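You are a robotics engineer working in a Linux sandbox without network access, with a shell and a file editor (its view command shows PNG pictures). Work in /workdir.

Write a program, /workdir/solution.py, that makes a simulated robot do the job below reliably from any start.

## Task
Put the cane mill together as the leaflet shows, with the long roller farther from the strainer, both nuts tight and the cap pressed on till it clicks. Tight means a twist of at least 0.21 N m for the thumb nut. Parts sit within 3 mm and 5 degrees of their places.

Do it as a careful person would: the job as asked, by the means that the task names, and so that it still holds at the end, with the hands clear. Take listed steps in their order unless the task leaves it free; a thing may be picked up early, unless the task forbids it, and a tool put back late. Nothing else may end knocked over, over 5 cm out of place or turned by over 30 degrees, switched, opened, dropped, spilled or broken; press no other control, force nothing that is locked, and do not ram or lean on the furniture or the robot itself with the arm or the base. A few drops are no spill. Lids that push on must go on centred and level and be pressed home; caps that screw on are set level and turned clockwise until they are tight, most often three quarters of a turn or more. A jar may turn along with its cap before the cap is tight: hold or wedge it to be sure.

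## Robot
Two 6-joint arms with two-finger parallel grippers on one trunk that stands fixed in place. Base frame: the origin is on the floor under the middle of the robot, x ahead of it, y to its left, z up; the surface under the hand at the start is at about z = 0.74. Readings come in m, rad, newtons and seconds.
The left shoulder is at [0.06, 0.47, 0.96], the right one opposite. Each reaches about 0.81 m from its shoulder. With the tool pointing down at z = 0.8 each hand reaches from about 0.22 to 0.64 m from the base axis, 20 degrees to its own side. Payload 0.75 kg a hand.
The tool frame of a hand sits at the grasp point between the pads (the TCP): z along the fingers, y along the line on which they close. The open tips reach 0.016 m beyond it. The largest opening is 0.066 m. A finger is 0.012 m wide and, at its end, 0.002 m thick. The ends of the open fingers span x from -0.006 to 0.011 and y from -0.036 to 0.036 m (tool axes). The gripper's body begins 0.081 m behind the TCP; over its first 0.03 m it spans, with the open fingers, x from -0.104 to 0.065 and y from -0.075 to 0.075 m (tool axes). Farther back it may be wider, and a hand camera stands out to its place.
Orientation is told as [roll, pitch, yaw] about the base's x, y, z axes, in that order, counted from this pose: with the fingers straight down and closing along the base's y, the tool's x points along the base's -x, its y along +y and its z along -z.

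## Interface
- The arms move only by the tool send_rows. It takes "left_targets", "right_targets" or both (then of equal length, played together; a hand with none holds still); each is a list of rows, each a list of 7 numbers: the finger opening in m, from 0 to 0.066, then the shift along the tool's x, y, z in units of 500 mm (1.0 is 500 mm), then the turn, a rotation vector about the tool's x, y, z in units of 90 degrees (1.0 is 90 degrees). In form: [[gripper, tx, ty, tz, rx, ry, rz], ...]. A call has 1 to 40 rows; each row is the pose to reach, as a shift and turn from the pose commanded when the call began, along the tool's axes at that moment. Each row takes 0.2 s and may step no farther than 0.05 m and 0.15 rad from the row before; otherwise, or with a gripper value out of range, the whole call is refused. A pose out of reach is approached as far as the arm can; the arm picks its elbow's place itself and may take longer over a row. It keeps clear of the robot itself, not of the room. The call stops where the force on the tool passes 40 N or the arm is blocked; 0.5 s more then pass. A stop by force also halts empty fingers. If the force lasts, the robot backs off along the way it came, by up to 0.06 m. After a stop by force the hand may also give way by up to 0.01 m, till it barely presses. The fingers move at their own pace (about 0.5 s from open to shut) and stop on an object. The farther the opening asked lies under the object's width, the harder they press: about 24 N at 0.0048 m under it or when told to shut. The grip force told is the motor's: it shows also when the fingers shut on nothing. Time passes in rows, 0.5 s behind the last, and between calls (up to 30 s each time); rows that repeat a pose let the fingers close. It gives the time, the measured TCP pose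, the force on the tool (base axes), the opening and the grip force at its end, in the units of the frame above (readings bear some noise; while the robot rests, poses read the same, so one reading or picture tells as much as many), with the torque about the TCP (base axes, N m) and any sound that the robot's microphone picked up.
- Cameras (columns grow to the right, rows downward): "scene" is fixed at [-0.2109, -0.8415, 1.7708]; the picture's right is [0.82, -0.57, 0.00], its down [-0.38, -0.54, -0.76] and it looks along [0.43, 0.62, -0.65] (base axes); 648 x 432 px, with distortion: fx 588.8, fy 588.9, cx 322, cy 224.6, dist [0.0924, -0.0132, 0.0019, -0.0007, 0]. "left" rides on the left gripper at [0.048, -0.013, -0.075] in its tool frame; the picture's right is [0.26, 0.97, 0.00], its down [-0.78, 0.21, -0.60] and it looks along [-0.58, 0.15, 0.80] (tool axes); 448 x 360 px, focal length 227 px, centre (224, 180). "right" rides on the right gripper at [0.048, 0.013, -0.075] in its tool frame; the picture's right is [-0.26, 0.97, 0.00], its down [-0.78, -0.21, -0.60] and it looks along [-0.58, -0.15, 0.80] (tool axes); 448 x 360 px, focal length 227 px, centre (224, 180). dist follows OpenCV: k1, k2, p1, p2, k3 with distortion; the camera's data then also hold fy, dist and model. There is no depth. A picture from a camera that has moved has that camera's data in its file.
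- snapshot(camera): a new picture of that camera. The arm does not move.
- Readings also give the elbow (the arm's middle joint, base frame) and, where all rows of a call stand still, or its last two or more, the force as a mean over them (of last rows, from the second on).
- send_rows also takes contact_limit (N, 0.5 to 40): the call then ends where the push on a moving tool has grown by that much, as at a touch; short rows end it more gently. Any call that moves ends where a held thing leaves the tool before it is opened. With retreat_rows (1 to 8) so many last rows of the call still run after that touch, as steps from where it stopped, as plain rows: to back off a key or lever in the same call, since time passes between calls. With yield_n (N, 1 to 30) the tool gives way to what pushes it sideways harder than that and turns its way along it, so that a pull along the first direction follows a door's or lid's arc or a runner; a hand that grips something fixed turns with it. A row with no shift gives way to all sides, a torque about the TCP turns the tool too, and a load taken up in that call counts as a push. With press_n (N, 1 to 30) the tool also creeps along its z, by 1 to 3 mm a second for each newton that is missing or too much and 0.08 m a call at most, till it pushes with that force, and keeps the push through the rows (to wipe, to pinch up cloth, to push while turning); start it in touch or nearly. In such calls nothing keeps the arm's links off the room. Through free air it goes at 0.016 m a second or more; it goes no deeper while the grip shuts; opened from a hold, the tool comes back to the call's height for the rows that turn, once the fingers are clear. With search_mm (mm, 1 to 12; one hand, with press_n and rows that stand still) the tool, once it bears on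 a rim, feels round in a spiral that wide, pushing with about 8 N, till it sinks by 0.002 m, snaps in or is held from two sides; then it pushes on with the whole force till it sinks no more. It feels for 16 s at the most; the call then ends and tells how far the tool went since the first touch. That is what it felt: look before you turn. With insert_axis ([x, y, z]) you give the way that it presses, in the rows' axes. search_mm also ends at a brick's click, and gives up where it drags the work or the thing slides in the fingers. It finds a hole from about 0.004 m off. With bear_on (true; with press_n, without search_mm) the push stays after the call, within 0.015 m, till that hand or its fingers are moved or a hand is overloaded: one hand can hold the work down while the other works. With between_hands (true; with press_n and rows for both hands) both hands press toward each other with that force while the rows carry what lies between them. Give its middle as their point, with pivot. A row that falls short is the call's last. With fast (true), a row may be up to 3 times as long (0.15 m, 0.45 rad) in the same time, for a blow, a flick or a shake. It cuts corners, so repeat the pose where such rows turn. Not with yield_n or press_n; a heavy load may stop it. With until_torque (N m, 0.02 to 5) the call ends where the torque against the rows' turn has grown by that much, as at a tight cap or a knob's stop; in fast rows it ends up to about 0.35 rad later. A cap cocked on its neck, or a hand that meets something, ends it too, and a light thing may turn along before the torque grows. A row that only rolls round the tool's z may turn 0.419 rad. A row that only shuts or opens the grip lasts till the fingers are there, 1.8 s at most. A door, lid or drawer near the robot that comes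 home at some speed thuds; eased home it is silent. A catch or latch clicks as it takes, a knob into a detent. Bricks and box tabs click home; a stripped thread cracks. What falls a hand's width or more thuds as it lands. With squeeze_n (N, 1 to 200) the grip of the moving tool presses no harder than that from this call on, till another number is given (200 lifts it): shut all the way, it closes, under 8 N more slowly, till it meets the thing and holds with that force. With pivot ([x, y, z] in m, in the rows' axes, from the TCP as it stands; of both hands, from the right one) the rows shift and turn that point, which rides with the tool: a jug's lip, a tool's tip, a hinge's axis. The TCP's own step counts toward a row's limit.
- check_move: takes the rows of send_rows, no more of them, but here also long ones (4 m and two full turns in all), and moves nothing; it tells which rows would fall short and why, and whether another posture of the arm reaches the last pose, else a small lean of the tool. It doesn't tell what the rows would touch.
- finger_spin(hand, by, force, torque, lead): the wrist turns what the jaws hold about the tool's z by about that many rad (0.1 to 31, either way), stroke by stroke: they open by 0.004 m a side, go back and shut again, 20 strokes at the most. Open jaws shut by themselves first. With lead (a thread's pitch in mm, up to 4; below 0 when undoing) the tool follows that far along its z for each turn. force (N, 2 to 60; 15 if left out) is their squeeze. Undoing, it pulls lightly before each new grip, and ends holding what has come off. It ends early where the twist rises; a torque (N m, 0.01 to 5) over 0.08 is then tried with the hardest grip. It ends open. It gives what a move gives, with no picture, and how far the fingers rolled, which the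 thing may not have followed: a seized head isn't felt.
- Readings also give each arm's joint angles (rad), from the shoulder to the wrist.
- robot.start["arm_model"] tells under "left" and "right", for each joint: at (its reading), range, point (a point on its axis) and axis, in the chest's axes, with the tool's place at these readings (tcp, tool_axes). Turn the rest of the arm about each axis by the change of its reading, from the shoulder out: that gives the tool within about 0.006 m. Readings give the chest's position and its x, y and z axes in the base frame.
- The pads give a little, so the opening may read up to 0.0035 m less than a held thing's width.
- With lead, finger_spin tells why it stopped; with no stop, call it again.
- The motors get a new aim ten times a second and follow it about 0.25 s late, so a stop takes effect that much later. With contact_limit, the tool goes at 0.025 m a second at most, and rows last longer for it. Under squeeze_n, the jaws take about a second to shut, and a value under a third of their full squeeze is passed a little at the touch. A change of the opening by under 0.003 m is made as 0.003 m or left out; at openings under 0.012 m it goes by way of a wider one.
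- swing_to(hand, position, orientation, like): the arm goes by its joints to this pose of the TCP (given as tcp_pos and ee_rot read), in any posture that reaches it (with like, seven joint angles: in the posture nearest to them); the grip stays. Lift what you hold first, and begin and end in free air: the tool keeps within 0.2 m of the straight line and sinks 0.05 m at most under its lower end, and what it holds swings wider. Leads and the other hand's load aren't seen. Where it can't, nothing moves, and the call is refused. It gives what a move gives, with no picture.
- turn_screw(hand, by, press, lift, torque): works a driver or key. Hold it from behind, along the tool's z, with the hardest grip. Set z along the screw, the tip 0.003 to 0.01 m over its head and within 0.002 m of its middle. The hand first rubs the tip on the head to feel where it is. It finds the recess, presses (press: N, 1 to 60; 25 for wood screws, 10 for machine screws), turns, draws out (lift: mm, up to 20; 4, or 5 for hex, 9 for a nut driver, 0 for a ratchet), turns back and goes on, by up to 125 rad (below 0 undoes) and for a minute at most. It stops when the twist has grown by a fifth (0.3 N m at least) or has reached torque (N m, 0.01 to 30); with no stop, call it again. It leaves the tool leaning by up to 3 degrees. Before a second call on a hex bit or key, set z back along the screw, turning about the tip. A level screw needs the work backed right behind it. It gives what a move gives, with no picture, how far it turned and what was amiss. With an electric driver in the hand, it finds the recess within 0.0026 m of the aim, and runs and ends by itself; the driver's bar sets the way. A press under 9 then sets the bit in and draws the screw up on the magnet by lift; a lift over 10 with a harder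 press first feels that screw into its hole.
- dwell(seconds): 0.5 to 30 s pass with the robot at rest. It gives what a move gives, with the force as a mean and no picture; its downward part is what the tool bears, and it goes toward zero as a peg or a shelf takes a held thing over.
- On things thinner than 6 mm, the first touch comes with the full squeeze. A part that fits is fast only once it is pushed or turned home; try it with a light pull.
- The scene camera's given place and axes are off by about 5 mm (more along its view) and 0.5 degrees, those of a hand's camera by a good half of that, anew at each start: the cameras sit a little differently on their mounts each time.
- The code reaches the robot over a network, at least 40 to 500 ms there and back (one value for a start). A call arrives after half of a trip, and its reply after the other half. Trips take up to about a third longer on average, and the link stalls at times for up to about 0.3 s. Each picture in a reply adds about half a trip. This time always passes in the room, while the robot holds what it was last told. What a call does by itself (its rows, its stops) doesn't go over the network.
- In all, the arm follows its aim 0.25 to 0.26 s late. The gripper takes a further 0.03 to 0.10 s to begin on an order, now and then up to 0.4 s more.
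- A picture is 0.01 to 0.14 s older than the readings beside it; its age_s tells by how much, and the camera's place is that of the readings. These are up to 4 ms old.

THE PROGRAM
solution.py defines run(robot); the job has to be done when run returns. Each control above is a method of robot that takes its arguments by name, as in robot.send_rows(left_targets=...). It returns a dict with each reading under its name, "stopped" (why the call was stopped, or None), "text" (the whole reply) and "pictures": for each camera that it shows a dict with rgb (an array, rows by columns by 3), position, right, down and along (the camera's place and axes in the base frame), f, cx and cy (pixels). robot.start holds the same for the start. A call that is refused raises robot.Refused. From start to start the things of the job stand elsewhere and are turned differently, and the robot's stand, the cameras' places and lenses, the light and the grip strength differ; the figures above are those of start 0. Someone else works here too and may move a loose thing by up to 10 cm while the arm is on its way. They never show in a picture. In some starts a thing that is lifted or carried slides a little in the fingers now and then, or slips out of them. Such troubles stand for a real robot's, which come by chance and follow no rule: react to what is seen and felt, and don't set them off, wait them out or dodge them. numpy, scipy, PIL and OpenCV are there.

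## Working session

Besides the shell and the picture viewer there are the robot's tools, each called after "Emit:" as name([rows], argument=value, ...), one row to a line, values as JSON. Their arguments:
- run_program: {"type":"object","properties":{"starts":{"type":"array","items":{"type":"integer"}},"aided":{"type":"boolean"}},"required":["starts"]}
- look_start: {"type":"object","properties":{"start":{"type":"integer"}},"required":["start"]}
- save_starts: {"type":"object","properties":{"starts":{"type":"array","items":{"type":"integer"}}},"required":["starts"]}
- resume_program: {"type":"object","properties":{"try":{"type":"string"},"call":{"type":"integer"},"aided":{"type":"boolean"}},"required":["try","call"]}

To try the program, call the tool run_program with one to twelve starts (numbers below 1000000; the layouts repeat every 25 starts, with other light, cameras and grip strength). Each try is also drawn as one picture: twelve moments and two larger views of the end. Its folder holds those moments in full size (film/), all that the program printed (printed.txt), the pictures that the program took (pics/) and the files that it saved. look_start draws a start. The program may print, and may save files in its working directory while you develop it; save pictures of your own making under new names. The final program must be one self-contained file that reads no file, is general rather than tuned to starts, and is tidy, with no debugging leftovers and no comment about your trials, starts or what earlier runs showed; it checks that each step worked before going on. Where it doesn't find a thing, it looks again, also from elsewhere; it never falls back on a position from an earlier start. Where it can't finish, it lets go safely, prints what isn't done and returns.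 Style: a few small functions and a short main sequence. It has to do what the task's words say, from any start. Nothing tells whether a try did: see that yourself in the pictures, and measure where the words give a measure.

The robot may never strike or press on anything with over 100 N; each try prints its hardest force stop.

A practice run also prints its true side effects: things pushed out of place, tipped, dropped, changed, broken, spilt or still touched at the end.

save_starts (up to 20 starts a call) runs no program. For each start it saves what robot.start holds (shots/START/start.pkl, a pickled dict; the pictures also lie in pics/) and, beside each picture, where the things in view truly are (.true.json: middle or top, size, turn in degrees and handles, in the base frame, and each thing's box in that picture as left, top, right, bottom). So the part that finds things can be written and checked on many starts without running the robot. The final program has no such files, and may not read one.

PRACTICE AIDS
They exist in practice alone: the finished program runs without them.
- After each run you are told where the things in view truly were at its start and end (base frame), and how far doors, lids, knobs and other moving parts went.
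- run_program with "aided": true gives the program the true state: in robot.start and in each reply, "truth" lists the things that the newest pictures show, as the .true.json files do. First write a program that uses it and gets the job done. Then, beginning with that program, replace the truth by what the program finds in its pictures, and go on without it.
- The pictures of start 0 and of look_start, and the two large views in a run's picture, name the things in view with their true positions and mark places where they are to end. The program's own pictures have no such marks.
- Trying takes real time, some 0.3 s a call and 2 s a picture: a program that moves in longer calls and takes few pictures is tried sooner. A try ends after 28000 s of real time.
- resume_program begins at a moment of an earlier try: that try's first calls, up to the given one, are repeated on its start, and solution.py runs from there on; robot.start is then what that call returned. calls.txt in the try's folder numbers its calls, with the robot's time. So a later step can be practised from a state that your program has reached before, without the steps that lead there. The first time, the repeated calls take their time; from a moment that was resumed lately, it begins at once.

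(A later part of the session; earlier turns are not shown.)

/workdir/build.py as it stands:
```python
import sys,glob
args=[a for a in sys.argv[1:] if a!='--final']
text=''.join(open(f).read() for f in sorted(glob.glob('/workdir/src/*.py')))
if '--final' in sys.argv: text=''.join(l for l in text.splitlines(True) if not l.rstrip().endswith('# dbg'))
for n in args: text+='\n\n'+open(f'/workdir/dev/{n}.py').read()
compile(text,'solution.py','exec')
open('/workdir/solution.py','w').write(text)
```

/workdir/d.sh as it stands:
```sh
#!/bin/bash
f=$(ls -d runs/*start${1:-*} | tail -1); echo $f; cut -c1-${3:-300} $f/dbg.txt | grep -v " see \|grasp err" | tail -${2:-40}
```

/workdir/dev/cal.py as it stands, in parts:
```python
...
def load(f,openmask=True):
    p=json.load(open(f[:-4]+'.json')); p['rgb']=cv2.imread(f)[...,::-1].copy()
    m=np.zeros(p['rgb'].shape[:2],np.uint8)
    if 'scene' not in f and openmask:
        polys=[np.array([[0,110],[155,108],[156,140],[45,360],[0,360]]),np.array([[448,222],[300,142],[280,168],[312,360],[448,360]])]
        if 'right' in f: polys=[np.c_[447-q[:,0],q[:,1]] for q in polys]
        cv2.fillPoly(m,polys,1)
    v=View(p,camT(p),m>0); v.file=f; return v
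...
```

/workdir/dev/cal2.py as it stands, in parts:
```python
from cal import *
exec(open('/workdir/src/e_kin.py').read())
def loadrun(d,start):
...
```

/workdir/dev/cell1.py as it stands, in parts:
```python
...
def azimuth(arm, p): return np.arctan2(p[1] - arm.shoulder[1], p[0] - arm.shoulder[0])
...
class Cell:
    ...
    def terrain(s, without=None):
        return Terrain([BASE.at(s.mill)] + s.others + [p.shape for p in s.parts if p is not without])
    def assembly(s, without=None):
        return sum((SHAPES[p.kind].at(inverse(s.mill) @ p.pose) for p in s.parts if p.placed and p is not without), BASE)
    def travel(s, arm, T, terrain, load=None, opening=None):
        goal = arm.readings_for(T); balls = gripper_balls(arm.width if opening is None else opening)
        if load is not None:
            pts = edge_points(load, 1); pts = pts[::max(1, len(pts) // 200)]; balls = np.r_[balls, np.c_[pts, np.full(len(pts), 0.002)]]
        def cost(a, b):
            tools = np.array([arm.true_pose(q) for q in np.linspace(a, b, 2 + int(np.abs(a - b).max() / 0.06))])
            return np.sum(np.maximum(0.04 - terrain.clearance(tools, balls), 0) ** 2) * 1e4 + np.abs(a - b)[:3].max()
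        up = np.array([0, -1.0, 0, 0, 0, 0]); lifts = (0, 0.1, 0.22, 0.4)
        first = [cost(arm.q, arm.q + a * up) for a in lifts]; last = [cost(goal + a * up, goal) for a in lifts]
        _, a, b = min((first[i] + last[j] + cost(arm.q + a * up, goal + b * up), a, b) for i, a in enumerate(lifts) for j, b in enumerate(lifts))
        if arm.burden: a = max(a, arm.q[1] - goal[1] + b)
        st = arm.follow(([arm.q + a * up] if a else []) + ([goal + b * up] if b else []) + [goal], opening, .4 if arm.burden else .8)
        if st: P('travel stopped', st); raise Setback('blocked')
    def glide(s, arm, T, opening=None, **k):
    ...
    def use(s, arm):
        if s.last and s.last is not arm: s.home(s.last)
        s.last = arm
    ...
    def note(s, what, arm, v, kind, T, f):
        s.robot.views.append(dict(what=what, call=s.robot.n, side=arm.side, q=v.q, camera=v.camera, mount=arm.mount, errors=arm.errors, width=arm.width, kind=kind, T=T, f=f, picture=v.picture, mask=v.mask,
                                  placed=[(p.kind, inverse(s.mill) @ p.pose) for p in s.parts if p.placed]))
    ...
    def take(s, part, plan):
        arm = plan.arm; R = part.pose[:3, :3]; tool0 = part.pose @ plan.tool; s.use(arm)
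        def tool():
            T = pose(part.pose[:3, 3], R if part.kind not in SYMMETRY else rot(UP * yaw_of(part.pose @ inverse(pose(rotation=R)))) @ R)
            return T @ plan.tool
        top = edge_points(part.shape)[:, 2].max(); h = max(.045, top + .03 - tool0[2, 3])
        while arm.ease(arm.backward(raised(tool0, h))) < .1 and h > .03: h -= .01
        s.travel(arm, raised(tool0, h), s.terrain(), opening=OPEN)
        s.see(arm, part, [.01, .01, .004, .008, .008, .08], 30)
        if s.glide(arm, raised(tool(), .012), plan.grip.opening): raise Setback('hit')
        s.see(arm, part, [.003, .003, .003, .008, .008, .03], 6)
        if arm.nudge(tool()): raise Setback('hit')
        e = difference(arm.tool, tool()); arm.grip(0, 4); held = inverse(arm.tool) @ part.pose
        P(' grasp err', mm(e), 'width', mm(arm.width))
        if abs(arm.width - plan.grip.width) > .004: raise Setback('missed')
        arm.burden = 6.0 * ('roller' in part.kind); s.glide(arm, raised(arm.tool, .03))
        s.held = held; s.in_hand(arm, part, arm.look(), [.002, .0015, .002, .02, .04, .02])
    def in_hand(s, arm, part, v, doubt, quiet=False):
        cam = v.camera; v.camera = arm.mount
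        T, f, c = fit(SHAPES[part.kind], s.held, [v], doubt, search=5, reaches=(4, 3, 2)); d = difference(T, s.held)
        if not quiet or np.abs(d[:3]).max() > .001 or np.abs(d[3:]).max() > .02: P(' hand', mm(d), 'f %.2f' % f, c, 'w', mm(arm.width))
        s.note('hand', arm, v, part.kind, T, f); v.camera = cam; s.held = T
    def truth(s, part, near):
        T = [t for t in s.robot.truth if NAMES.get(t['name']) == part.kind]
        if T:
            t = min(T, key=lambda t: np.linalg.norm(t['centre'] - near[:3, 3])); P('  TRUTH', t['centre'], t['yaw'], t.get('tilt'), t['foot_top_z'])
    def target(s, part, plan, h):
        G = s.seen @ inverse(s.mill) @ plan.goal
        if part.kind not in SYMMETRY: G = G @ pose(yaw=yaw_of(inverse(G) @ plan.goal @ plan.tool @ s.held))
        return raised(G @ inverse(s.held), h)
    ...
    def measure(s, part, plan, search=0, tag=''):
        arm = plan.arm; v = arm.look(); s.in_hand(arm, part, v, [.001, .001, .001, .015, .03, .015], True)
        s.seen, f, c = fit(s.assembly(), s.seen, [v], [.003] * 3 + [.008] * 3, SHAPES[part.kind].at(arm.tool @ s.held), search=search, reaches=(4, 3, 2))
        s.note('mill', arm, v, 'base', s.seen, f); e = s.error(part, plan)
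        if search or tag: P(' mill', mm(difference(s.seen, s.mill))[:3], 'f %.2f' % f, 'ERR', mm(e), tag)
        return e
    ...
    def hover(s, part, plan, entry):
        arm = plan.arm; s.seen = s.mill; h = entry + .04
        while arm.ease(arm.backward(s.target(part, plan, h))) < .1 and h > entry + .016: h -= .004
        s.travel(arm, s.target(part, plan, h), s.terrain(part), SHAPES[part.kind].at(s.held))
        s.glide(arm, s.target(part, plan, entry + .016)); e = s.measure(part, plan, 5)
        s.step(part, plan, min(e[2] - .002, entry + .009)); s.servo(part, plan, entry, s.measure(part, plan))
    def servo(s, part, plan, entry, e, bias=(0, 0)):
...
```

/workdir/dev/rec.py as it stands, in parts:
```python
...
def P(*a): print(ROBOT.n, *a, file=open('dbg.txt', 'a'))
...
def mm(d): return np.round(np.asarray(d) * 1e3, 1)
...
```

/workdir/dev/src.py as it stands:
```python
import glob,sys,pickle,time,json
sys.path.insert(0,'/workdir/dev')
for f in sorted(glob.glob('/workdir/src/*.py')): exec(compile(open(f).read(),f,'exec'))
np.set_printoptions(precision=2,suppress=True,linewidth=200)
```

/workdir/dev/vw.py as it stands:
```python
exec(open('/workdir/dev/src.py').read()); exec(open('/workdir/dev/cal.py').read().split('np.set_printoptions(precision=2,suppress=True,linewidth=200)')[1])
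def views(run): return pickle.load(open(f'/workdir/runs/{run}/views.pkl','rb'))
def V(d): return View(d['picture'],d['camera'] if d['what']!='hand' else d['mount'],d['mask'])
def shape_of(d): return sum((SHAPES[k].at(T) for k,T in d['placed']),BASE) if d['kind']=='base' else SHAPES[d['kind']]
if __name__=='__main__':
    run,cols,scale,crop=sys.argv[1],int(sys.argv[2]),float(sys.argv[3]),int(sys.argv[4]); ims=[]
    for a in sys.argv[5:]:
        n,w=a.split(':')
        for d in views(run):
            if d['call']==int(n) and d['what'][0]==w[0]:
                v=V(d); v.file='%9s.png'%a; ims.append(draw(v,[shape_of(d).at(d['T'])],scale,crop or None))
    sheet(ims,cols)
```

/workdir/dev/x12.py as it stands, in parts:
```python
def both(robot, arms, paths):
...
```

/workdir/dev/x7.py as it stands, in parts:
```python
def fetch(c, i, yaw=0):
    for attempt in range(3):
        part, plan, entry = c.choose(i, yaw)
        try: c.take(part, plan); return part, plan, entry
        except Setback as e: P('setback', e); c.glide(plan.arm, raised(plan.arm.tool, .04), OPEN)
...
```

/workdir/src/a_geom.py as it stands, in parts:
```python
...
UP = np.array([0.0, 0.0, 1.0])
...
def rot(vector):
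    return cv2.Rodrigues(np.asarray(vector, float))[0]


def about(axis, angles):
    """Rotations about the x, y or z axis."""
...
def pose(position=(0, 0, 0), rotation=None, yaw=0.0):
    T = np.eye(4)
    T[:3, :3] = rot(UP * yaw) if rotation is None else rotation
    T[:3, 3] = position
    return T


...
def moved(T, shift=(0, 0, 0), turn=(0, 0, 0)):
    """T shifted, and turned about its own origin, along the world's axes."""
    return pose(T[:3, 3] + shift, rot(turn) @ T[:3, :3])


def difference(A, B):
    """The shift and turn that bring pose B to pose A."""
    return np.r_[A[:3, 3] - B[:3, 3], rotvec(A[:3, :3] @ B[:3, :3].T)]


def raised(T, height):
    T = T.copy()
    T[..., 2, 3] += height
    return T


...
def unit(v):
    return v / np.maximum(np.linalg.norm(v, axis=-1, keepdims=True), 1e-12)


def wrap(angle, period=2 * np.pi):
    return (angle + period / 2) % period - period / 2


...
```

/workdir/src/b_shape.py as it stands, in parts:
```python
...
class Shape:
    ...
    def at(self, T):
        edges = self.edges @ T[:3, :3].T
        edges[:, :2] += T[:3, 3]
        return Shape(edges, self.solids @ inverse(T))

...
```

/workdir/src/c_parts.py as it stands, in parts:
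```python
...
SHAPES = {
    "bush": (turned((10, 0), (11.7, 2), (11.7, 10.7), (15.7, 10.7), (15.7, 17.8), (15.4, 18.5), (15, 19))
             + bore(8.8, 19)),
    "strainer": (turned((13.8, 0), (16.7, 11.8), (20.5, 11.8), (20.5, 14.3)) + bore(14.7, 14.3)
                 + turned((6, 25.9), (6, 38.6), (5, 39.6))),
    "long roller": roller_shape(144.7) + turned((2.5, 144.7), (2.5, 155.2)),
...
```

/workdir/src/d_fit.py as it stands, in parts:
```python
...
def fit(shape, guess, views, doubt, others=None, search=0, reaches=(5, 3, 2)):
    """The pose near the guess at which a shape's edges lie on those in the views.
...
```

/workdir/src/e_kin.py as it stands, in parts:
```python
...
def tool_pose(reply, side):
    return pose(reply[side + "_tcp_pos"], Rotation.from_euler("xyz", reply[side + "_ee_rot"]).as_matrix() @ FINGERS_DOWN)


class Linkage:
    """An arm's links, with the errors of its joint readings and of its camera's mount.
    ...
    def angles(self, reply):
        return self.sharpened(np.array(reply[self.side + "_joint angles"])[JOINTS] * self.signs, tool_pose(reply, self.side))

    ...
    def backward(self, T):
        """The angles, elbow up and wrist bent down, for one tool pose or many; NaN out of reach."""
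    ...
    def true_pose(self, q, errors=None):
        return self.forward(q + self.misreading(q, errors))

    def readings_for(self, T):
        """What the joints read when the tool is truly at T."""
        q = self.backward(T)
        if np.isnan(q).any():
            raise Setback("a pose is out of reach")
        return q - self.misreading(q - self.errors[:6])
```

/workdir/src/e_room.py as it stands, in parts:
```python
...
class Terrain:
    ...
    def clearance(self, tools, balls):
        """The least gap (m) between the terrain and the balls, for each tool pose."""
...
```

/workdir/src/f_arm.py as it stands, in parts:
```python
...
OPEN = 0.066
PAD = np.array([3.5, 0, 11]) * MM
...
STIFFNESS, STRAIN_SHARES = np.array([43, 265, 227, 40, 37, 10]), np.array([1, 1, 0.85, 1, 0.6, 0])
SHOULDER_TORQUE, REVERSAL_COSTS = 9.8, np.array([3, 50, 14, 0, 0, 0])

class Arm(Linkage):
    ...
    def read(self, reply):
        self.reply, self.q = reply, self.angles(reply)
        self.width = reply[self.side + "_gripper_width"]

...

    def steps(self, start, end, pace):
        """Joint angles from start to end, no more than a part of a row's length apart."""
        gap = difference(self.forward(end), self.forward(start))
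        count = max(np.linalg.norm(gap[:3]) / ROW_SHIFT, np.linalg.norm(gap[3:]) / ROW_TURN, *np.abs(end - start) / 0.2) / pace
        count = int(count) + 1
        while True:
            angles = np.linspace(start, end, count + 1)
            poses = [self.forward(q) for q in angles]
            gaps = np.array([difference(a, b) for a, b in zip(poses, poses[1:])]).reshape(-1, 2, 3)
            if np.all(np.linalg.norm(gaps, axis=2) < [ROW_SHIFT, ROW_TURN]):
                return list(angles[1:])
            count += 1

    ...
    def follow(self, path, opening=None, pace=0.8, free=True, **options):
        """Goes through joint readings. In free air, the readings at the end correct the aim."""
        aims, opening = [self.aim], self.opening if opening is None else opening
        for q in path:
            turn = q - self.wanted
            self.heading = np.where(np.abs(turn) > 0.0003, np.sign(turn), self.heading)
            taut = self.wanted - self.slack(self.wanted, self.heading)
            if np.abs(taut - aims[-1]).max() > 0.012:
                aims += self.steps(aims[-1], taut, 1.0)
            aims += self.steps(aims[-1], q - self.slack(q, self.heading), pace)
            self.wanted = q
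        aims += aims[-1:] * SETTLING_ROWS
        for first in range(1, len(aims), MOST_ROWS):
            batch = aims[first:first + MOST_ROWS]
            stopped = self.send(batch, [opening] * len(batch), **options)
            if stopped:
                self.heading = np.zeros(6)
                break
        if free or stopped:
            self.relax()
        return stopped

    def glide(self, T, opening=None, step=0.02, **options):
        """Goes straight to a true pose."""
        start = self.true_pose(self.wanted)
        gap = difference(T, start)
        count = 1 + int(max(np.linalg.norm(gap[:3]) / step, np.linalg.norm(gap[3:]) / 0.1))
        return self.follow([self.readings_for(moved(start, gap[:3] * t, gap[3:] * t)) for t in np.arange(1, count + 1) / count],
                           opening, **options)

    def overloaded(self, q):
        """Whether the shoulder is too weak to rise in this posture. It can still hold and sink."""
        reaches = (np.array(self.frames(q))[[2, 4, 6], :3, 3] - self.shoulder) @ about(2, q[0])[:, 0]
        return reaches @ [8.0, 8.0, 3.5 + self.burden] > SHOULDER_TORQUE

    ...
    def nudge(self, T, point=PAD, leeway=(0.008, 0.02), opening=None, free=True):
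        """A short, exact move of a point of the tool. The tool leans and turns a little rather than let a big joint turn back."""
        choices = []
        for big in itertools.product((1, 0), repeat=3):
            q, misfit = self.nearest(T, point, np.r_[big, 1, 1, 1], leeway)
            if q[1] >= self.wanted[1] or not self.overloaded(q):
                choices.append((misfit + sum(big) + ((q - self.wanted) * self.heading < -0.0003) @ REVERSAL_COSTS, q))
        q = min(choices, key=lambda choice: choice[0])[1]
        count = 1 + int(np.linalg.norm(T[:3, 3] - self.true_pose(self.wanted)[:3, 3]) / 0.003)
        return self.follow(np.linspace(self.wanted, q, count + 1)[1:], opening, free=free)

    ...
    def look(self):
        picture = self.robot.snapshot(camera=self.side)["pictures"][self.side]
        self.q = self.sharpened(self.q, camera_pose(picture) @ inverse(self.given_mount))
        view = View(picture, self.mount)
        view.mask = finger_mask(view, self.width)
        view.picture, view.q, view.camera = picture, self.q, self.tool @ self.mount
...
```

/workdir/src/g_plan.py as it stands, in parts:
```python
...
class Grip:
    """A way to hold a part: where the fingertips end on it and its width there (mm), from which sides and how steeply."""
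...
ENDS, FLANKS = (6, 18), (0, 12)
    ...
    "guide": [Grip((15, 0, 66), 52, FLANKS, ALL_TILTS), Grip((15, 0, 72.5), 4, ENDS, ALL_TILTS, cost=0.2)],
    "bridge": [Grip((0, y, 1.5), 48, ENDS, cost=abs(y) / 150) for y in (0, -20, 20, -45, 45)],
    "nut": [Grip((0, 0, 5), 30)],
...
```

View /workdir/v/a.png

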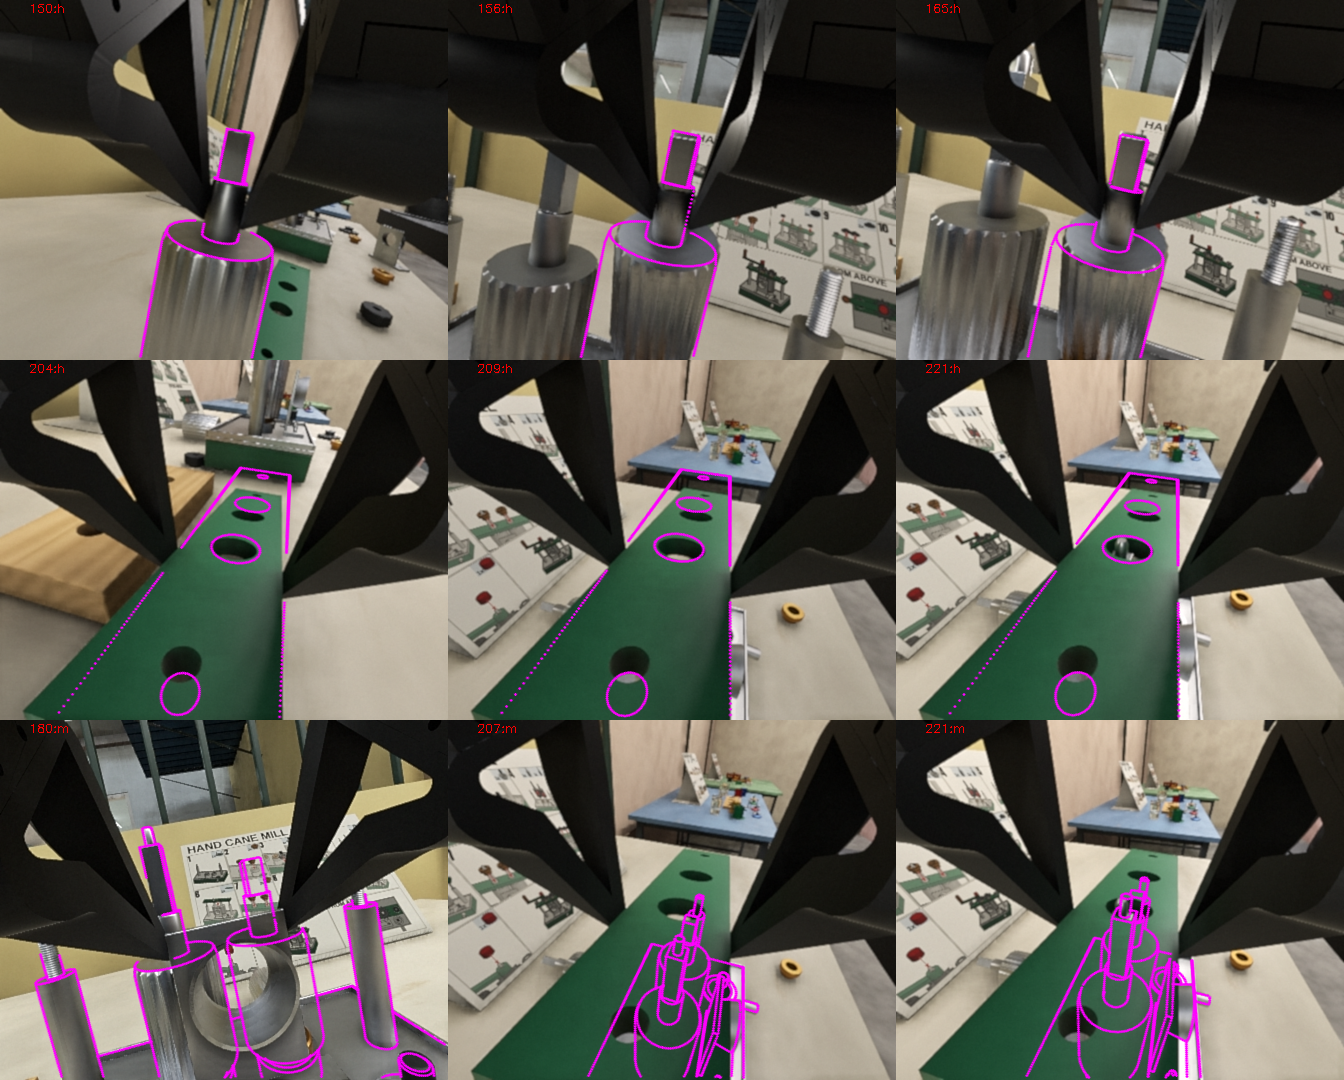

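```bash
cd /workdir && cat > dev/tilt.py <<'EOF'
exec(open('/workdir/dev/vw.py').read().split("if __name__")[0])
run,side,first,a,b=sys.argv[1],sys.argv[2],*map(int,sys.argv[3:6])
L=pickle.load(open(f'/workdir/runs/{run}/log.pkl','rb')); up=None
print([(d['call'],round(d['f'],2)) for d in views(run) if d['what']=='hand' and a<=d['call']<=b])
for n in range(a,b+1):
    name,k,r=L[n-first]
    if name!='send_rows': continue
    T0=tool_pose([x[2] for x in L[:n-first] if side+'_tcp_pos' in x[2]][-1],side); up=T0[2,:3] if up is None else up
    print(n,r['time_s'],[int(np.degrees(np.arccos(min(1,(T0[:3,:3]@rot(np.array(x[4:])*np.pi/2)@up)[2])))) for x in k[side+'_targets']])
EOF
python dev/tilt.py 023_start0 left 116 149 156; python - <<'EOF'
import subprocess
for r,f,a,b in (('022_start6',0,67,69),('008_start0',0,62,64),('022_start0',0,100,104)): print(subprocess.run(f'python dev/tilt.py {r} left {f} {a} {b}',shell=True,capture_output=True,text=True).stdout)
EOF
```

```text
[(150, np.float64(0.69)), (154, np.float64(0.26)), (156, np.float64(0.31))]
149 316.9 [2, 2, 2, 2, 2, 2]
151 326.4 [1, 0, 2, 4, 3, 2, 4, 7, 10, 13, 16, 18, 21, 24, 26, 28, 30, 32, 34, 35, 37, 38, 39, 40, 40, 40, 40, 40, 39, 39, 38, 36, 35, 33, 31, 29, 27, 24, 22, 19]
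152 332.7 [16, 13, 10, 6, 2, 1, 5, 9, 13, 17, 21, 20, 18, 16, 14, 13, 11, 9, 7, 6, 4, 3, 2, 3, 3, 3, 3]
153 334.6 [4, 3, 3, 3, 3, 3]
155 336.9 [3, 2, 2, 2, 2]
[(68, np.float64(0.84))]
67 142.2 [1, 1, 1, 1, 1, 1]
69 148.3 [3, 8, 12, 10, 10, 10, 10, 11, 11, 12, 13, 15, 16, 18, 21, 18, 14, 11, 8, 5, 2, 1, 1, 1, 1]


[(101, np.float64(0.64)), (104, np.float64(0.66))]
100 208.6 [2, 2, 2, 2, 2, 2]
102 215.2 [3, 6, 9, 13, 16, 19, 23, 21, 20, 19, 19, 19, 19, 20, 21, 19, 15, 12, 9, 6, 3, 2, 4, 4, 4, 4]
103 217.2 [2, 2, 2, 2, 2, 2]
```

```bash
cd /workdir
python - <<'EOF'
s=open('/workdir/src/e_kin.py').read()
s=s.rstrip('\n')+'''

    def levelled(self, q, up):
        """These readings with the wrist turned so that a direction of the tool points up, where the wrist allows."""
        wrist = self.true_pose(q) @ pose(-self.hand * UP)
        level = self.readings_for(moved(wrist, turn=shortest_turn(wrist[:3, :3] @ up, UP)) @ pose(self.hand * UP))
        level[:3] = q[:3]
        return level if level[4] > 0.1 and np.abs(level - q).max() < 1.3 and np.abs(level).max() < 3.05 else q


'''
open('/workdir/src/e_kin.py','w').write(s)
s=open('/workdir/src/a_geom.py').read()
s=s.replace("def wrap(",'''def shortest_turn(a, b):
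    return unit(np.cross(a, b)) * np.arccos(np.clip(a @ b, -1, 1))


def wrap(''')
open('/workdir/src/a_geom.py','w').write(s)
s=open('/workdir/src/g_plan.py').read()
s=s.replace("[Grip((0, y, 1.5), 48, ENDS, cost=abs(y) / 150) for y in (0, -20, 20, -45, 45)]","[Grip((0, 0, 1.5), 48, ENDS)]")
open('/workdir/src/g_plan.py','w').write(s)
s=open('/workdir/dev/cell1.py').read()
a=s.index("        def cost(a, b):"); b=s.index("        if st: P('travel stopped'")
s=s[:a]+'''        ends = arm.tool[2, :3], T[2, :3]
        def leg(a, b, t0, t1):
            n = 1 + int(np.abs(a - b).max() / 0.07); qs = np.linspace(a, b, n + 1)[1:]
            if load is not None: qs = [arm.levelled(q, unit(ends[0] + t * (ends[1] - ends[0]))) for q, t in zip(qs, np.linspace(t0, t1, n + 1)[1:])]
            return np.sum(np.maximum(0.04 - terrain.clearance(np.array([arm.true_pose(q) for q in qs]), balls), 0) ** 2) * 1e4 + np.abs(a - b)[:3].max(), list(qs)
        up = np.array([0, -1.0, 0, 0, 0, 0]); lifts = (0, 0.1, 0.22, 0.4); ways = []
        for a, b in itertools.product(lifts, lifts):
            if arm.burden: a = max(a, arm.q[1] - goal[1] + b)
            legs = leg(arm.q, arm.q + a * up, 0, 0), leg(arm.q + a * up, goal + b * up, 0, 1), leg(goal + b * up, goal, 1, 1)
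            ways.append((sum(l[0] for l in legs), sum((l[1] for l in legs), [])))
        st = arm.follow(min(ways, key=lambda w: w[0])[1], opening, .6 if arm.burden else .8)
'''+s[b:]
s=s.replace("""        T, f, c = fit(SHAPES[part.kind], s.held, [v], doubt, search=5, reaches=(4, 3, 2)); d = difference(T, s.held)
""","""        T, f, c = fit(SHAPES[part.kind], s.held, [v], doubt, search=5, reaches=(4, 3, 2))
        if f < .55:
            W = [fit(SHAPES[part.kind], pose(PAD, about(1, a)) @ pose(-PAD) @ s.held, [v], [.004, .001, .004, .02, .06, .02], search=10, reaches=(6, 4, 3, 2)) for a in np.arange(-.48, .5, .08)]
            W = max(W, key=lambda t: t[1]); P('  wide %.2f -> %.2f' % (f, W[1]))
            if W[1] > f + .05: T, f, c = W
        d = difference(T, s.held)
""")
s=s.replace("""        arm = plan.arm; s.seen = s.mill; h = entry + .04
""","""        arm = plan.arm; s.seen = s.mill if part.kind != 'bridge' else s.rehearsed; h = entry + .04
""")
s=s.replace("""        s.seen, f, c = fit(s.assembly(), s.seen, [v], [.003] * 3 + [.008] * 3,""","""        s.seen, f, c = fit(s.assembly(), s.seen, [v], np.array([.003] * 3 + [.008] * 3) * (.05 if part.kind == 'bridge' else 1),""")
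s=s.replace("""        try: c.take(part, plan)""","""        if part.kind == 'bridge':
            arm = plan.arm; c.use(arm); c.travel(arm, raised(plan.goal @ plan.tool, entry), c.terrain(), opening=OPEN); v = arm.look()
            c.rehearsed, f, n = fit(c.assembly(), c.mill, [v], [.003] * 3 + [.008] * 3, search=5, reaches=(4, 3, 2)); c.note('mill', arm, v, 'base', c.rehearsed, f); P(' rehearsed', mm(difference(c.rehearsed, c.mill)), f)
        try: c.take(part, plan)""")
open('/workdir/dev/cell1.py','w').write(s)
EOF
python build.py rec world cell1 x7; echo "023_start0 142" > dev/resume.txt
```

```text
(no output)
```

Emit:
resume_program(try="023_start0", call=142, aided=true)

```text
start 0: the program ran to its end; ended at 381 s after 25 calls; force stops 0; side effects: cm idle is still touched; picture: runs/024_start0/film.png
truly, at the start (base frame, m): bronze bush middle [0.279, 0.368, 0.75], turned 166.0 degrees; bronze bush middle [0.26, 0.181, 0.75], turned 149.0 degrees; bronze bush middle [0.309, 0.099, 0.75], turned -133.0 degrees; bronze bush middle [0.314, -0.17, 0.75], turned 37.0 degrees; juice strainer middle [0.602, 0.102, 0.76], turned 83.0 degrees; feed guide middle [0.264, -0.047, 0.78], turned -53.0 degrees; long roller middle [0.364, 0.448, 0.818], turned 58.0 degrees; mill gear middle [0.473, -0.22, 0.751], turned 153.0 degrees; short roller middle [0.476, 0.466, 0.804], turned -76.0 degrees; mill gear middle [0.312, -0.312, 0.751], turned -151.0 degrees; mill bridge middle [0.447, 0.295, 0.745], turned -90.0 degrees; mill crank middle [0.483, -0.418, 0.769], turned -38.0 degrees; thumb nut middle [0.35, 0.249, 0.748], turned -100.0 degrees; thumb nut middle [0.598, -0.006, 0.748], turned -81.0 degrees; shaft cap middle [0.482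, -0.304, 0.748], turned 124.0 degrees; cane mill base middle [0.452, 0.0, 0.82], turned -90.0 degrees
truly, at the end (base frame, m): bronze bush middle [0.47, -0.027, 0.797], turned 16.0 degrees; bronze bush middle [0.309, 0.099, 0.75], turned -133.0 degrees; bronze bush middle [0.314, -0.17, 0.75], turned 37.0 degrees; feed guide middle [0.264, -0.047, 0.78], turned -53.0 degrees; long roller middle [0.47, 0.027, 0.868], turned -2.0 degrees; mill gear middle [0.473, -0.22, 0.751], turned 153.0 degrees; short roller middle [0.471, -0.028, 0.874], turned 0.0 degrees; mill gear middle [0.312, -0.312, 0.751], turned -151.0 degrees; mill bridge middle [0.447, 0.295, 0.745], turned -90.0 degrees; mill crank middle [0.483, -0.418, 0.769], turned -38.0 degrees; thumb nut middle [0.35, 0.249, 0.748], turned -100.0 degrees; thumb nut middle [0.598, -0.006, 0.748], turned -81.0 degrees; shaft cap middle [0.482, -0.304, 0.748], turned 124.0 degrees; cane mill base middle [0.452, 0.0, 0.82], turned -90.0 degrees; roller holder middle [0.53, 0.275, 0.752], turned -90.0 degrees; leaflet middle [0.794, -0.191, 0.873], turned -91.0 degrees
calls 167 real s 74 cpu 2
```

```bash
cd /workdir && ./d.sh 0 60
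```

```text
runs/024_start0
142 #ck step
142 ===== 4 short roller left [ 1.  1. 50.] w 0.0156
151  hand [ 0.   0.7 -0.1 -4.3 -2.1 -6.1] f 0.69 243 w 15.5
155   wide 0.39 -> 0.63
155  hand [  5.    0.6   3.8 -13.6  14.6  -3.6] f 0.63 249 w 15.5
155  mill [ 0.7 -1.2 -1.4] f 0.62 ERR [ 0.8  4.8 20.1 23.3 26.8  1.2] 
161  servo [[0.6, -0.6, 19.9], [-1.9, 1.2, 16.4], [0.8, 0.8, 20.1], [0.3, 0.3, 20.9]] [  2.4 -16.5  12.8]
161 #ck hover
166  lower [(12, [0.9, -3.2, 16.0]), ('wig', [-0.5, -1.6, 14.0]), (7, [3.2, -2.4, 15.6]), ('wig', [2.4, -2.6, 17.2]), ('wig', [1.9, -2.8, 19.0])]
167  mill [-0.5 -0.7 -1.3] f 0.65 ERR [  2.6  -2.6  19.2 -23.8 -10.3 -12.9] end
167   TRUTH [0.471, -0.028, 0.874] 0.0 2 [0.809, 0.938]
167 #ck stuck
```

```bash
cd /workdir && cat dev/fine.py; python fine.py 024 0 left 153 166 2>&1 | tail -30 || true
```

```text
exec(open('/workdir/dev/src.py').read())
def series(run,start,h):
    L=pickle.load(open(f'/workdir/runs/{run}_start{start}/log.pkl','rb')); st=pickle.load(open(f'/workdir/shots/{start}/start.pkl','rb'))
    K=Linkage(st,h); C=tool_pose(st,h); out=[]; valid=True
    for i,(n,k,r) in enumerate(L):
        if n=='send_rows' and h+'_targets' in k:
            rows=np.array(k[h+'_targets']); Ts=[C@pose(x[1:4]*.5,rot(x[4:]*np.pi/2)) for x in rows]
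            special=bool(r['stopped']) or 'press_n' in k
            out.append(dict(i=i,cmd=K.backward(np.array(Ts)),q=K.angles(r),special=special,F=np.array(r[h+'_wrist_force']),valid=valid)); C=Ts[-1]
            if special: valid=False; C=tool_pose(r,h)
        elif n=='snapshot' and k['camera']==h and out:
            out[-1]['qs']=K.backward(camera_pose(r['pictures'][h])@inverse(K.given_mount))
    return K,out
if __name__=='__main__':
    np.set_printoptions(precision=1,linewidth=220)
    K,o=series(sys.argv[1],int(sys.argv[2]),sys.argv[3])
    for a,b in zip(o,o[1:]):
        if int(sys.argv[4])<=b['i']<=int(sys.argv[5]):
            q=b.get('qs',b['q']); q0=a.get('qs',a['q']); f=lambda v:' '.join('%6.1f'%np.clip(1e3*x,-999,999) for x in v)
            print('%3d%s'%(b['i'],'*' if b['special'] else ' '),'dc',f(b['cmd'][-1]-a['cmd'][-1]),'| dq',f(q-q0),'| e',f(q-b['cmd'][-1]),'| creep %.1f'%(1e3*np.abs(q-b['q']).max()))
python3.13: can't open file '/workdir/fine.py': [Errno 2] No such file or directory
```

```bash
cd /workdir && cat > dev/fine.py <<'EOF'
exec(open('/workdir/dev/src.py').read())
# python dev/fine.py RUN_startS side first from to
run,h,first,a,b=sys.argv[1],sys.argv[2],*map(int,sys.argv[3:6])
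L=pickle.load(open(f'/workdir/runs/{run}/log.pkl','rb')); K=Linkage(pickle.load(open(f'/workdir/shots/{int(run.split("start")[1])%25}/start.pkl','rb')),h)
C=None; f=lambda v:' '.join('%6.1f'%np.clip(1e3*x,-999,999) for x in v)
for n in range(a-1,b+1):
    name,k,r=L[n-first]
    if h+'_tcp_pos' not in r: continue
    q=K.angles(r)
    if C is None: C=tool_pose(r,h); q0=q; c0=q; print(q); continue
    if h+'_targets' not in k: continue
    x=np.array(k[h+'_targets'][-1]); C=C@pose(x[1:4]*.5,rot(x[4:]*np.pi/2)); c=K.backward(C)
    print(n,len(k[h+'_targets']),'dc',f(c-c0),'| dq',f(q-q0),'| F',r.get(h+'_mean force',r[h+'_wrist_force']),'*' if r['stopped'] else ''); q0,c0=q,c
EOF
python dev/fine.py 024_start0 left 142 154 166; python dev/vw.py 024_start0 3 1 0 151:h 155:m 167:m
```

```text
[-1.11  0.88  0.82  0.9   1.18 -1.28]
154 5 dc    5.2  -69.4   95.1    6.8  -54.2  -56.5 | dq    6.8   -3.3   83.2    2.6  -58.4  -51.3 | F [6.95, -15.01, -8.42] 
156 5 dc  -15.0    0.3   20.3   37.9  -11.9  -64.7 | dq   -9.8   -2.4   22.2   36.6  -14.9  -60.6 | F [7.06, -13.94, -8.2] 
158 4 dc   -1.2    0.1   -0.1   -0.0    7.9   -1.5 | dq   -2.9   -0.5    1.4    8.0    1.5   -9.9 | F [7.2, -13.15, -8.46] 
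159 4 dc   -0.0    0.0    1.8   -8.9    0.5    6.8 | dq   -1.7   -2.8   14.6   -0.0   -0.9   -9.5 | F [4.45, -9.09, -9.16] 
160 5 dc   -3.1   -0.0   -0.2   23.6   -7.3  -12.0 | dq   -1.7   -0.3   -3.3   15.9    1.7   -2.6 | F [2.37, -4.94, -9.09] 
161 4 dc   -0.0   -0.0    1.5  -10.9   -3.6    5.0 | dq   -0.6   -0.7   -1.9   -2.3    1.2    2.7 | F [2.09, -3.69, -9.06] 
162 6 dc   11.6   -0.4   22.4  -12.2  -34.6    5.5 | dq    8.1   -3.1   15.7  -11.9  -37.1    1.4 | F [5.12, -11.46, -7.86] 
163 35 dc    0.0    0.0    0.0    0.0    0.0    0.0 | dq    3.1   -5.7   12.4   -8.7   -7.3    3.6 | F [3.09, -5.82, -8.77] 
164 5 dc   -0.3   -0.1   19.2   17.7  -17.4  -18.9 | dq   -0.4   -2.0    8.8   23.9   -9.6  -19.3 | F [5.24, -10.98, -7.2] 
165 35 dc    0.0    0.0    0.0    0.0    0.0    0.0 | dq    0.5  -10.8   14.8    0.5  -10.0   -4.0 | F [4.34, -8.28, -7.01] 
166 35 dc    0.0    0.0    0.0    0.0    0.0    0.0 | dq   -0.3   -1.7   -4.1   -5.0    3.8    6.6 | F [2.08, -4.5, -6.89] 
```

View /workdir/v/a.png

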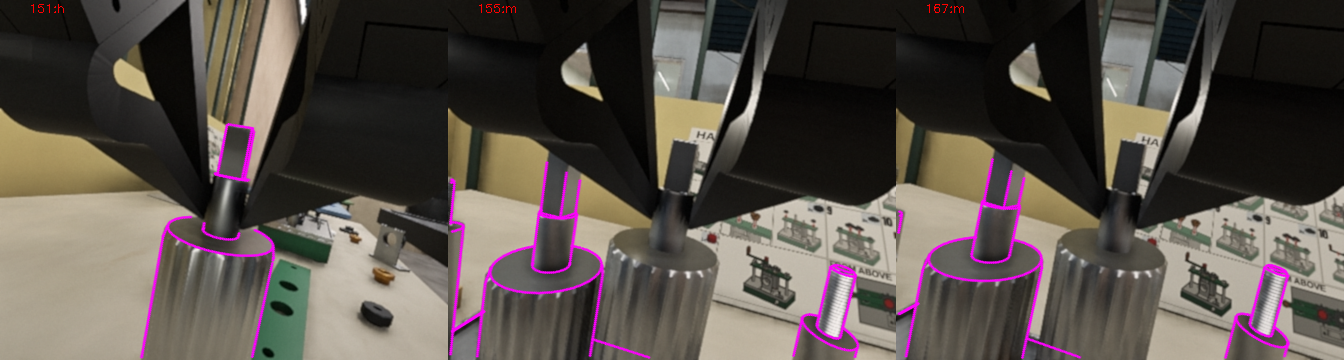

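```bash
cd /workdir
python - <<'EOF'
s=open('/workdir/src/f_arm.py').read()
s=s.replace("""            if q[1] >= self.wanted[1] or not self.overloaded(q):
                choices.append((misfit + sum(big) + ((q - self.wanted) * self.heading < -0.0003) @ REVERSAL_COSTS, q))
""","""            heading = self.heading_for(q)
            rising = (heading[1] < 0) * (1e5 if self.overloaded(q) else 40)
            choices.append((misfit + sum(big) + rising + (heading != self.heading) @ REVERSAL_COSTS, q))
""").replace("np.array([3, 50, 14, 0, 0, 0])","np.array([3, 20, 14, 0, 0, 0])")
s=s.replace("""            turn = q - self.wanted
            self.heading = np.where(np.abs(turn) > 0.0003, np.sign(turn), self.heading)
""","""            self.heading = self.heading_for(q)
""").replace("    def steps(self","""    def heading_for(self, q):
        return np.where(np.abs(q - self.wanted) > 0.0003, np.sign(q - self.wanted), self.heading)

    def steps(self""")
open('/workdir/src/f_arm.py','w').write(s)
s=open('/workdir/dev/cell1.py').read()
s=s.replace("lifts = (0, 0.1, 0.22, 0.4); ways","lifts = (0.04, 0.12, 0.22, 0.4); ways")
s=s.replace("sum((l[1] for l in legs), [])))","legs[0][1] + legs[1][1], legs[2][1]))")
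s=s.replace("        st = arm.follow(min(ways, key=lambda w: w[0])[1], opening, .6 if arm.burden else .8)","        _, far, near = min(ways, key=lambda w: w[0]); st = arm.follow(far, opening, .6 if arm.burden else .8) or arm.follow(near)")
s=s.replace("""        s.travel(arm, s.target(part, plan, h), s.terrain(part), SHAPES[part.kind].at(s.held))
        s.glide(arm, s.target(part, plan, entry + .016)); e = s.measure(part, plan, 5)
""","""        s.travel(arm, moved(s.target(part, plan, h), -.005 * about(2, azimuth(arm, plan.goal[:3, 3]))[:, 0]), s.terrain(part), SHAPES[part.kind].at(s.held))
        e = s.measure(part, plan, 5)
""").replace("h = entry + .04\n","h = entry + .028\n")
s=s.replace("h = max(.045, top + .03 - tool0[2, 3])","h = max(.045, top + .03 - tool0[2, 3]); inward = -.004 * about(2, azimuth(arm, tool0[:3, 3]))[:, 0]").replace("s.travel(arm, raised(tool0, h), s.terrain(), opening=OPEN)","s.travel(arm, moved(raised(tool0, h), inward), s.terrain(), opening=OPEN)")
open('/workdir/dev/cell1.py','w').write(s)
EOF
python build.py rec world cell1 x7; echo "023_start0 142" > dev/resume.txt
```

```text
(no output)
```

Emit:
resume_program(try="023_start0", call=142, aided=true)

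```text
start 0: the program ran to its end; ended at 366 s after 24 calls; force stops 0; side effects: none; picture: runs/025_start0/film.png
truly, at the start (base frame, m): bronze bush middle [0.279, 0.368, 0.75], turned 166.0 degrees; bronze bush middle [0.26, 0.181, 0.75], turned 149.0 degrees; bronze bush middle [0.309, 0.099, 0.75], turned -133.0 degrees; bronze bush middle [0.314, -0.17, 0.75], turned 37.0 degrees; juice strainer middle [0.602, 0.102, 0.76], turned 83.0 degrees; feed guide middle [0.264, -0.047, 0.78], turned -53.0 degrees; long roller middle [0.364, 0.448, 0.818], turned 58.0 degrees; mill gear middle [0.473, -0.22, 0.751], turned 153.0 degrees; short roller middle [0.476, 0.466, 0.804], turned -76.0 degrees; mill gear middle [0.312, -0.312, 0.751], turned -151.0 degrees; mill bridge middle [0.447, 0.295, 0.745], turned -90.0 degrees; mill crank middle [0.483, -0.418, 0.769], turned -38.0 degrees; thumb nut middle [0.35, 0.249, 0.748], turned -100.0 degrees; thumb nut middle [0.598, -0.006, 0.748], turned -81.0 degrees; shaft cap middle [0.482, -0.304, 0.748], turned 124.0 degrees; cane mill base middle [0.452, 0.0, 0.82], turned -90.0 degrees
truly, at the end (base frame, m): bronze bush middle [0.309, 0.099, 0.75], turned -133.0 degrees; bronze bush middle [0.314, -0.17, 0.75], turned 37.0 degrees; feed guide middle [0.264, -0.047, 0.78], turned -53.0 degrees; long roller middle [0.661, 0.015, 0.764], turned -127.0 degrees; mill gear middle [0.473, -0.22, 0.751], turned 153.0 degrees; short roller middle [0.471, -0.028, 0.854], turned 11.0 degrees; mill gear middle [0.312, -0.312, 0.751], turned -151.0 degrees; mill bridge middle [0.447, 0.295, 0.745], turned -90.0 degrees; mill crank middle [0.483, -0.418, 0.769], turned -38.0 degrees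; thumb nut middle [0.35, 0.249, 0.748], turned -100.0 degrees; shaft cap middle [0.482, -0.304, 0.748], turned 124.0 degrees; cane mill base middle [0.452, 0.0, 0.82], turned -90.0 degrees; roller holder middle [0.53, 0.275, 0.752], turned -90.0 degrees; leaflet middle [0.808, -0.195, 0.873], turned -94.0 degrees
^^^^^^^^^^^^^^^^^^^^^^^^^^^^^^^^^^^^^^^
  File "solution.py", line 969, in glide
    st = arm.glide(T, opening, **k)
  File "solution.py", line 656, in glide
    return self.follow([self.readings_for(moved(start, gap[:3] * t, gap[3:] * t)) for t in np.arange(1, count + 1) / count],
                        ~~~~~~~~~~~~~~~~~^^^^^^^^^^^^^^^^^^^^^^^^^^^^^^^^^^^^^^^^
  File "solution.py", line 471, in readings_for
    raise Setback("a pose is out of reach")
<run_path>.Setback: a pose is out of reach

calls 166 real s 70 cpu 2
```

```bash
cd /workdir && ./d.sh 0 60
```

```text
runs/025_start0
142 #ck step
142 ===== 4 short roller left [ 1.  1. 50.] w 0.0156
152  hand [ 0.4  0.7 -0.  -5.4  0.9 -3.6] f 0.66 240 w 15.5
156   wide 0.31 -> 0.62
156  hand [ -17.6    0.8   16.1  -34.1 -259.6  -22.8] f 0.62 259 w 15.5
156  mill [ 0.6 -0.4 -0.8] f 0.39 ERR [  16.1   12.1   31.9   39.7 -245.6    6.3] 
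160  servo [[0.5, -0.0, 22.2], [0.2, -0.1, 19.6]] [ 1.4 11.6  5.3]
160 #ck hover
164  lower [(12, [2.9, -2.0, 16.2]), ('wig', [2.0, -0.1, 12.3]), (7, [1.8, -0.7, 8.2]), (2, [1.0, 0.5, 3.9])]
165  hand [ 2.   0.3 -1.4 -8.6 27.5 -7.3] f 0.64 256 w 15.5
165  mill [ 1.4 -0.6 -0.4] f 0.47 ERR [-1.3  0.5  4.1 -0.7 22.1 44.2] end
165   TRUTH [0.47, -0.027, 0.859] 11.0 1 [0.794, 0.923]
166 Traceback (most recent call last):
  File "solution.py", line 912, in run
    try: experiment(r)
         ~~~~~~~~~~^^^
  File "solution.py", line 1132, in experiment
    c.inspect(part, plan, .1 if 'roller' in k else .035 if i < 6 else .07)
    ~~~~~~~~~^^^^^^^^^^^^^^^^^^^^^^^^^^^^^^^^^^^^^^^^^^^^^^^^^^^^^^^^^^^^^
  File "solution.py", line 1097, in inspect
    arm = plan.arm; s.glide(arm, raised(arm.tool, up), max(arm.opening, .03)); asm = s.assembly(part)
                    ~~~~~~~^^^^^^^^^^^^^^^^^^^^^^^^^^^^^^^^^^^^^^^^^^^^^^^^^^
  File "solution.py", line 969, in glide
    st = arm.glide(T, opening, **k)
  File "solution.py", line 656, in glide
    return self.follow([self.readings_for(moved(start, gap[:3] * t, gap[3:] * t)) for t in np.arange(1, count + 1) / count],
                        ~~~~~~~~~~~~~~~~~^^^^^^^^^^^^^^^^^^^^^^^^^^^^^^^^^^^^^^^^
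  File "solution.py", line 471, in readings_for
    raise Setback("a pose is out of reach")
<run_path>.Setback: a pose is out of reach
```

```bash
cd /workdir && cat > dev/path.py <<'EOF'
exec(open('/workdir/dev/src.py').read())
run,h,first,a,b=sys.argv[1],sys.argv[2],*map(int,sys.argv[3:6])
L=pickle.load(open(f'/workdir/runs/{run}/log.pkl','rb')); K=Linkage(pickle.load(open(f'/workdir/shots/{int(run.split("start")[1])%25}/start.pkl','rb')),h)
for n in range(a,b+1):
    name,k,r=L[n-first]
    if h+'_targets' not in k: continue
    T0=tool_pose([x[2] for x in L[:n-first] if h+'_tcp_pos' in x[2]][-1],h)
    Ts=[T0@pose(np.array(x[1:4])*.5,rot(np.array(x[4:])*np.pi/2)) for x in k[h+'_targets']]
    print(n,[(*np.round(T[:3,3]*1e3).astype(int).tolist(),round(float(K.backward(T)[1]),2)) for T in Ts[::3]],'end',r[h+'_tcp_pos'],K.angles(r),r['stopped'])
EOF
python dev/path.py 025_start0 left 142 153 156; ls runs/025_start0/film; cat runs/025_start0/calls.txt | tail -18 | cut -c1-120
```

```text
153 [(468, 465, 868, 0.48), (479, 455, 895, 0.43), (499, 424, 908, 0.43), (519, 390, 922, 0.43), (538, 356, 937, 0.42), (557, 321, 953, 0.42), (574, 288, 969, 0.42), (590, 257, 986, 0.42), (602, 228, 1003, 0.41), (611, 203, 1022, 0.41), (613, 191, 1031, 0.41), (614, 180, 1040, 0.41), (612, 170, 1048, 0.4), (608, 161, 1056, 0.4)] end [0.608, 0.1603, 1.0358] [-0.52  0.43  1.29  0.02  0.54  0.1 ] None
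154 [(607, 157, 1038, 0.43), (602, 148, 1046, 0.43), (587, 131, 1062, 0.43), (567, 115, 1077, 0.43), (542, 99, 1092, 0.43), (513, 85, 1107, 0.44), (481, 72, 1122, 0.44), (446, 61, 1137, 0.44), (434, 57, 1142, 0.44)] end [0.4265, 0.054, 1.1513] [-1.11  0.43  0.93  0.83  1.39 -1.04] None
155 [(430, 46, 1118, 0.47), (443, 18, 1045, 0.6), (455, -11, 937, 0.8), (456, -16, 900, 0.86)] end [0.4616, -0.0173, 0.9213] [-1.11  0.85  0.95  0.91  1.13 -1.36] None
00_300s.png
01_300s.png
02_316s.png
03_316s.png
04_316s.png
05_335s.png
06_335s.png
07_353s.png
08_353s.png
09_353s.png
10_366s.png
11_366s.png
149 320.8 s send_rows
150 322.6 s send_rows
151 324.6 s send_rows
152 324.9 s snapshot
153 334.6 s send_rows
154 340.6 s send_rows
155 343.6 s send_rows
156 343.9 s snapshot
157 346.8 s send_rows
158 347.1 s snapshot
159 349.1 s send_rows
160 350.7 s send_rows
161 352.7 s send_rows
162 360.5 s send_rows
163 362.4 s send_rows
164 364.2 s send_rows
165 364.4 s snapshot
166 366.2 s send_rows
```

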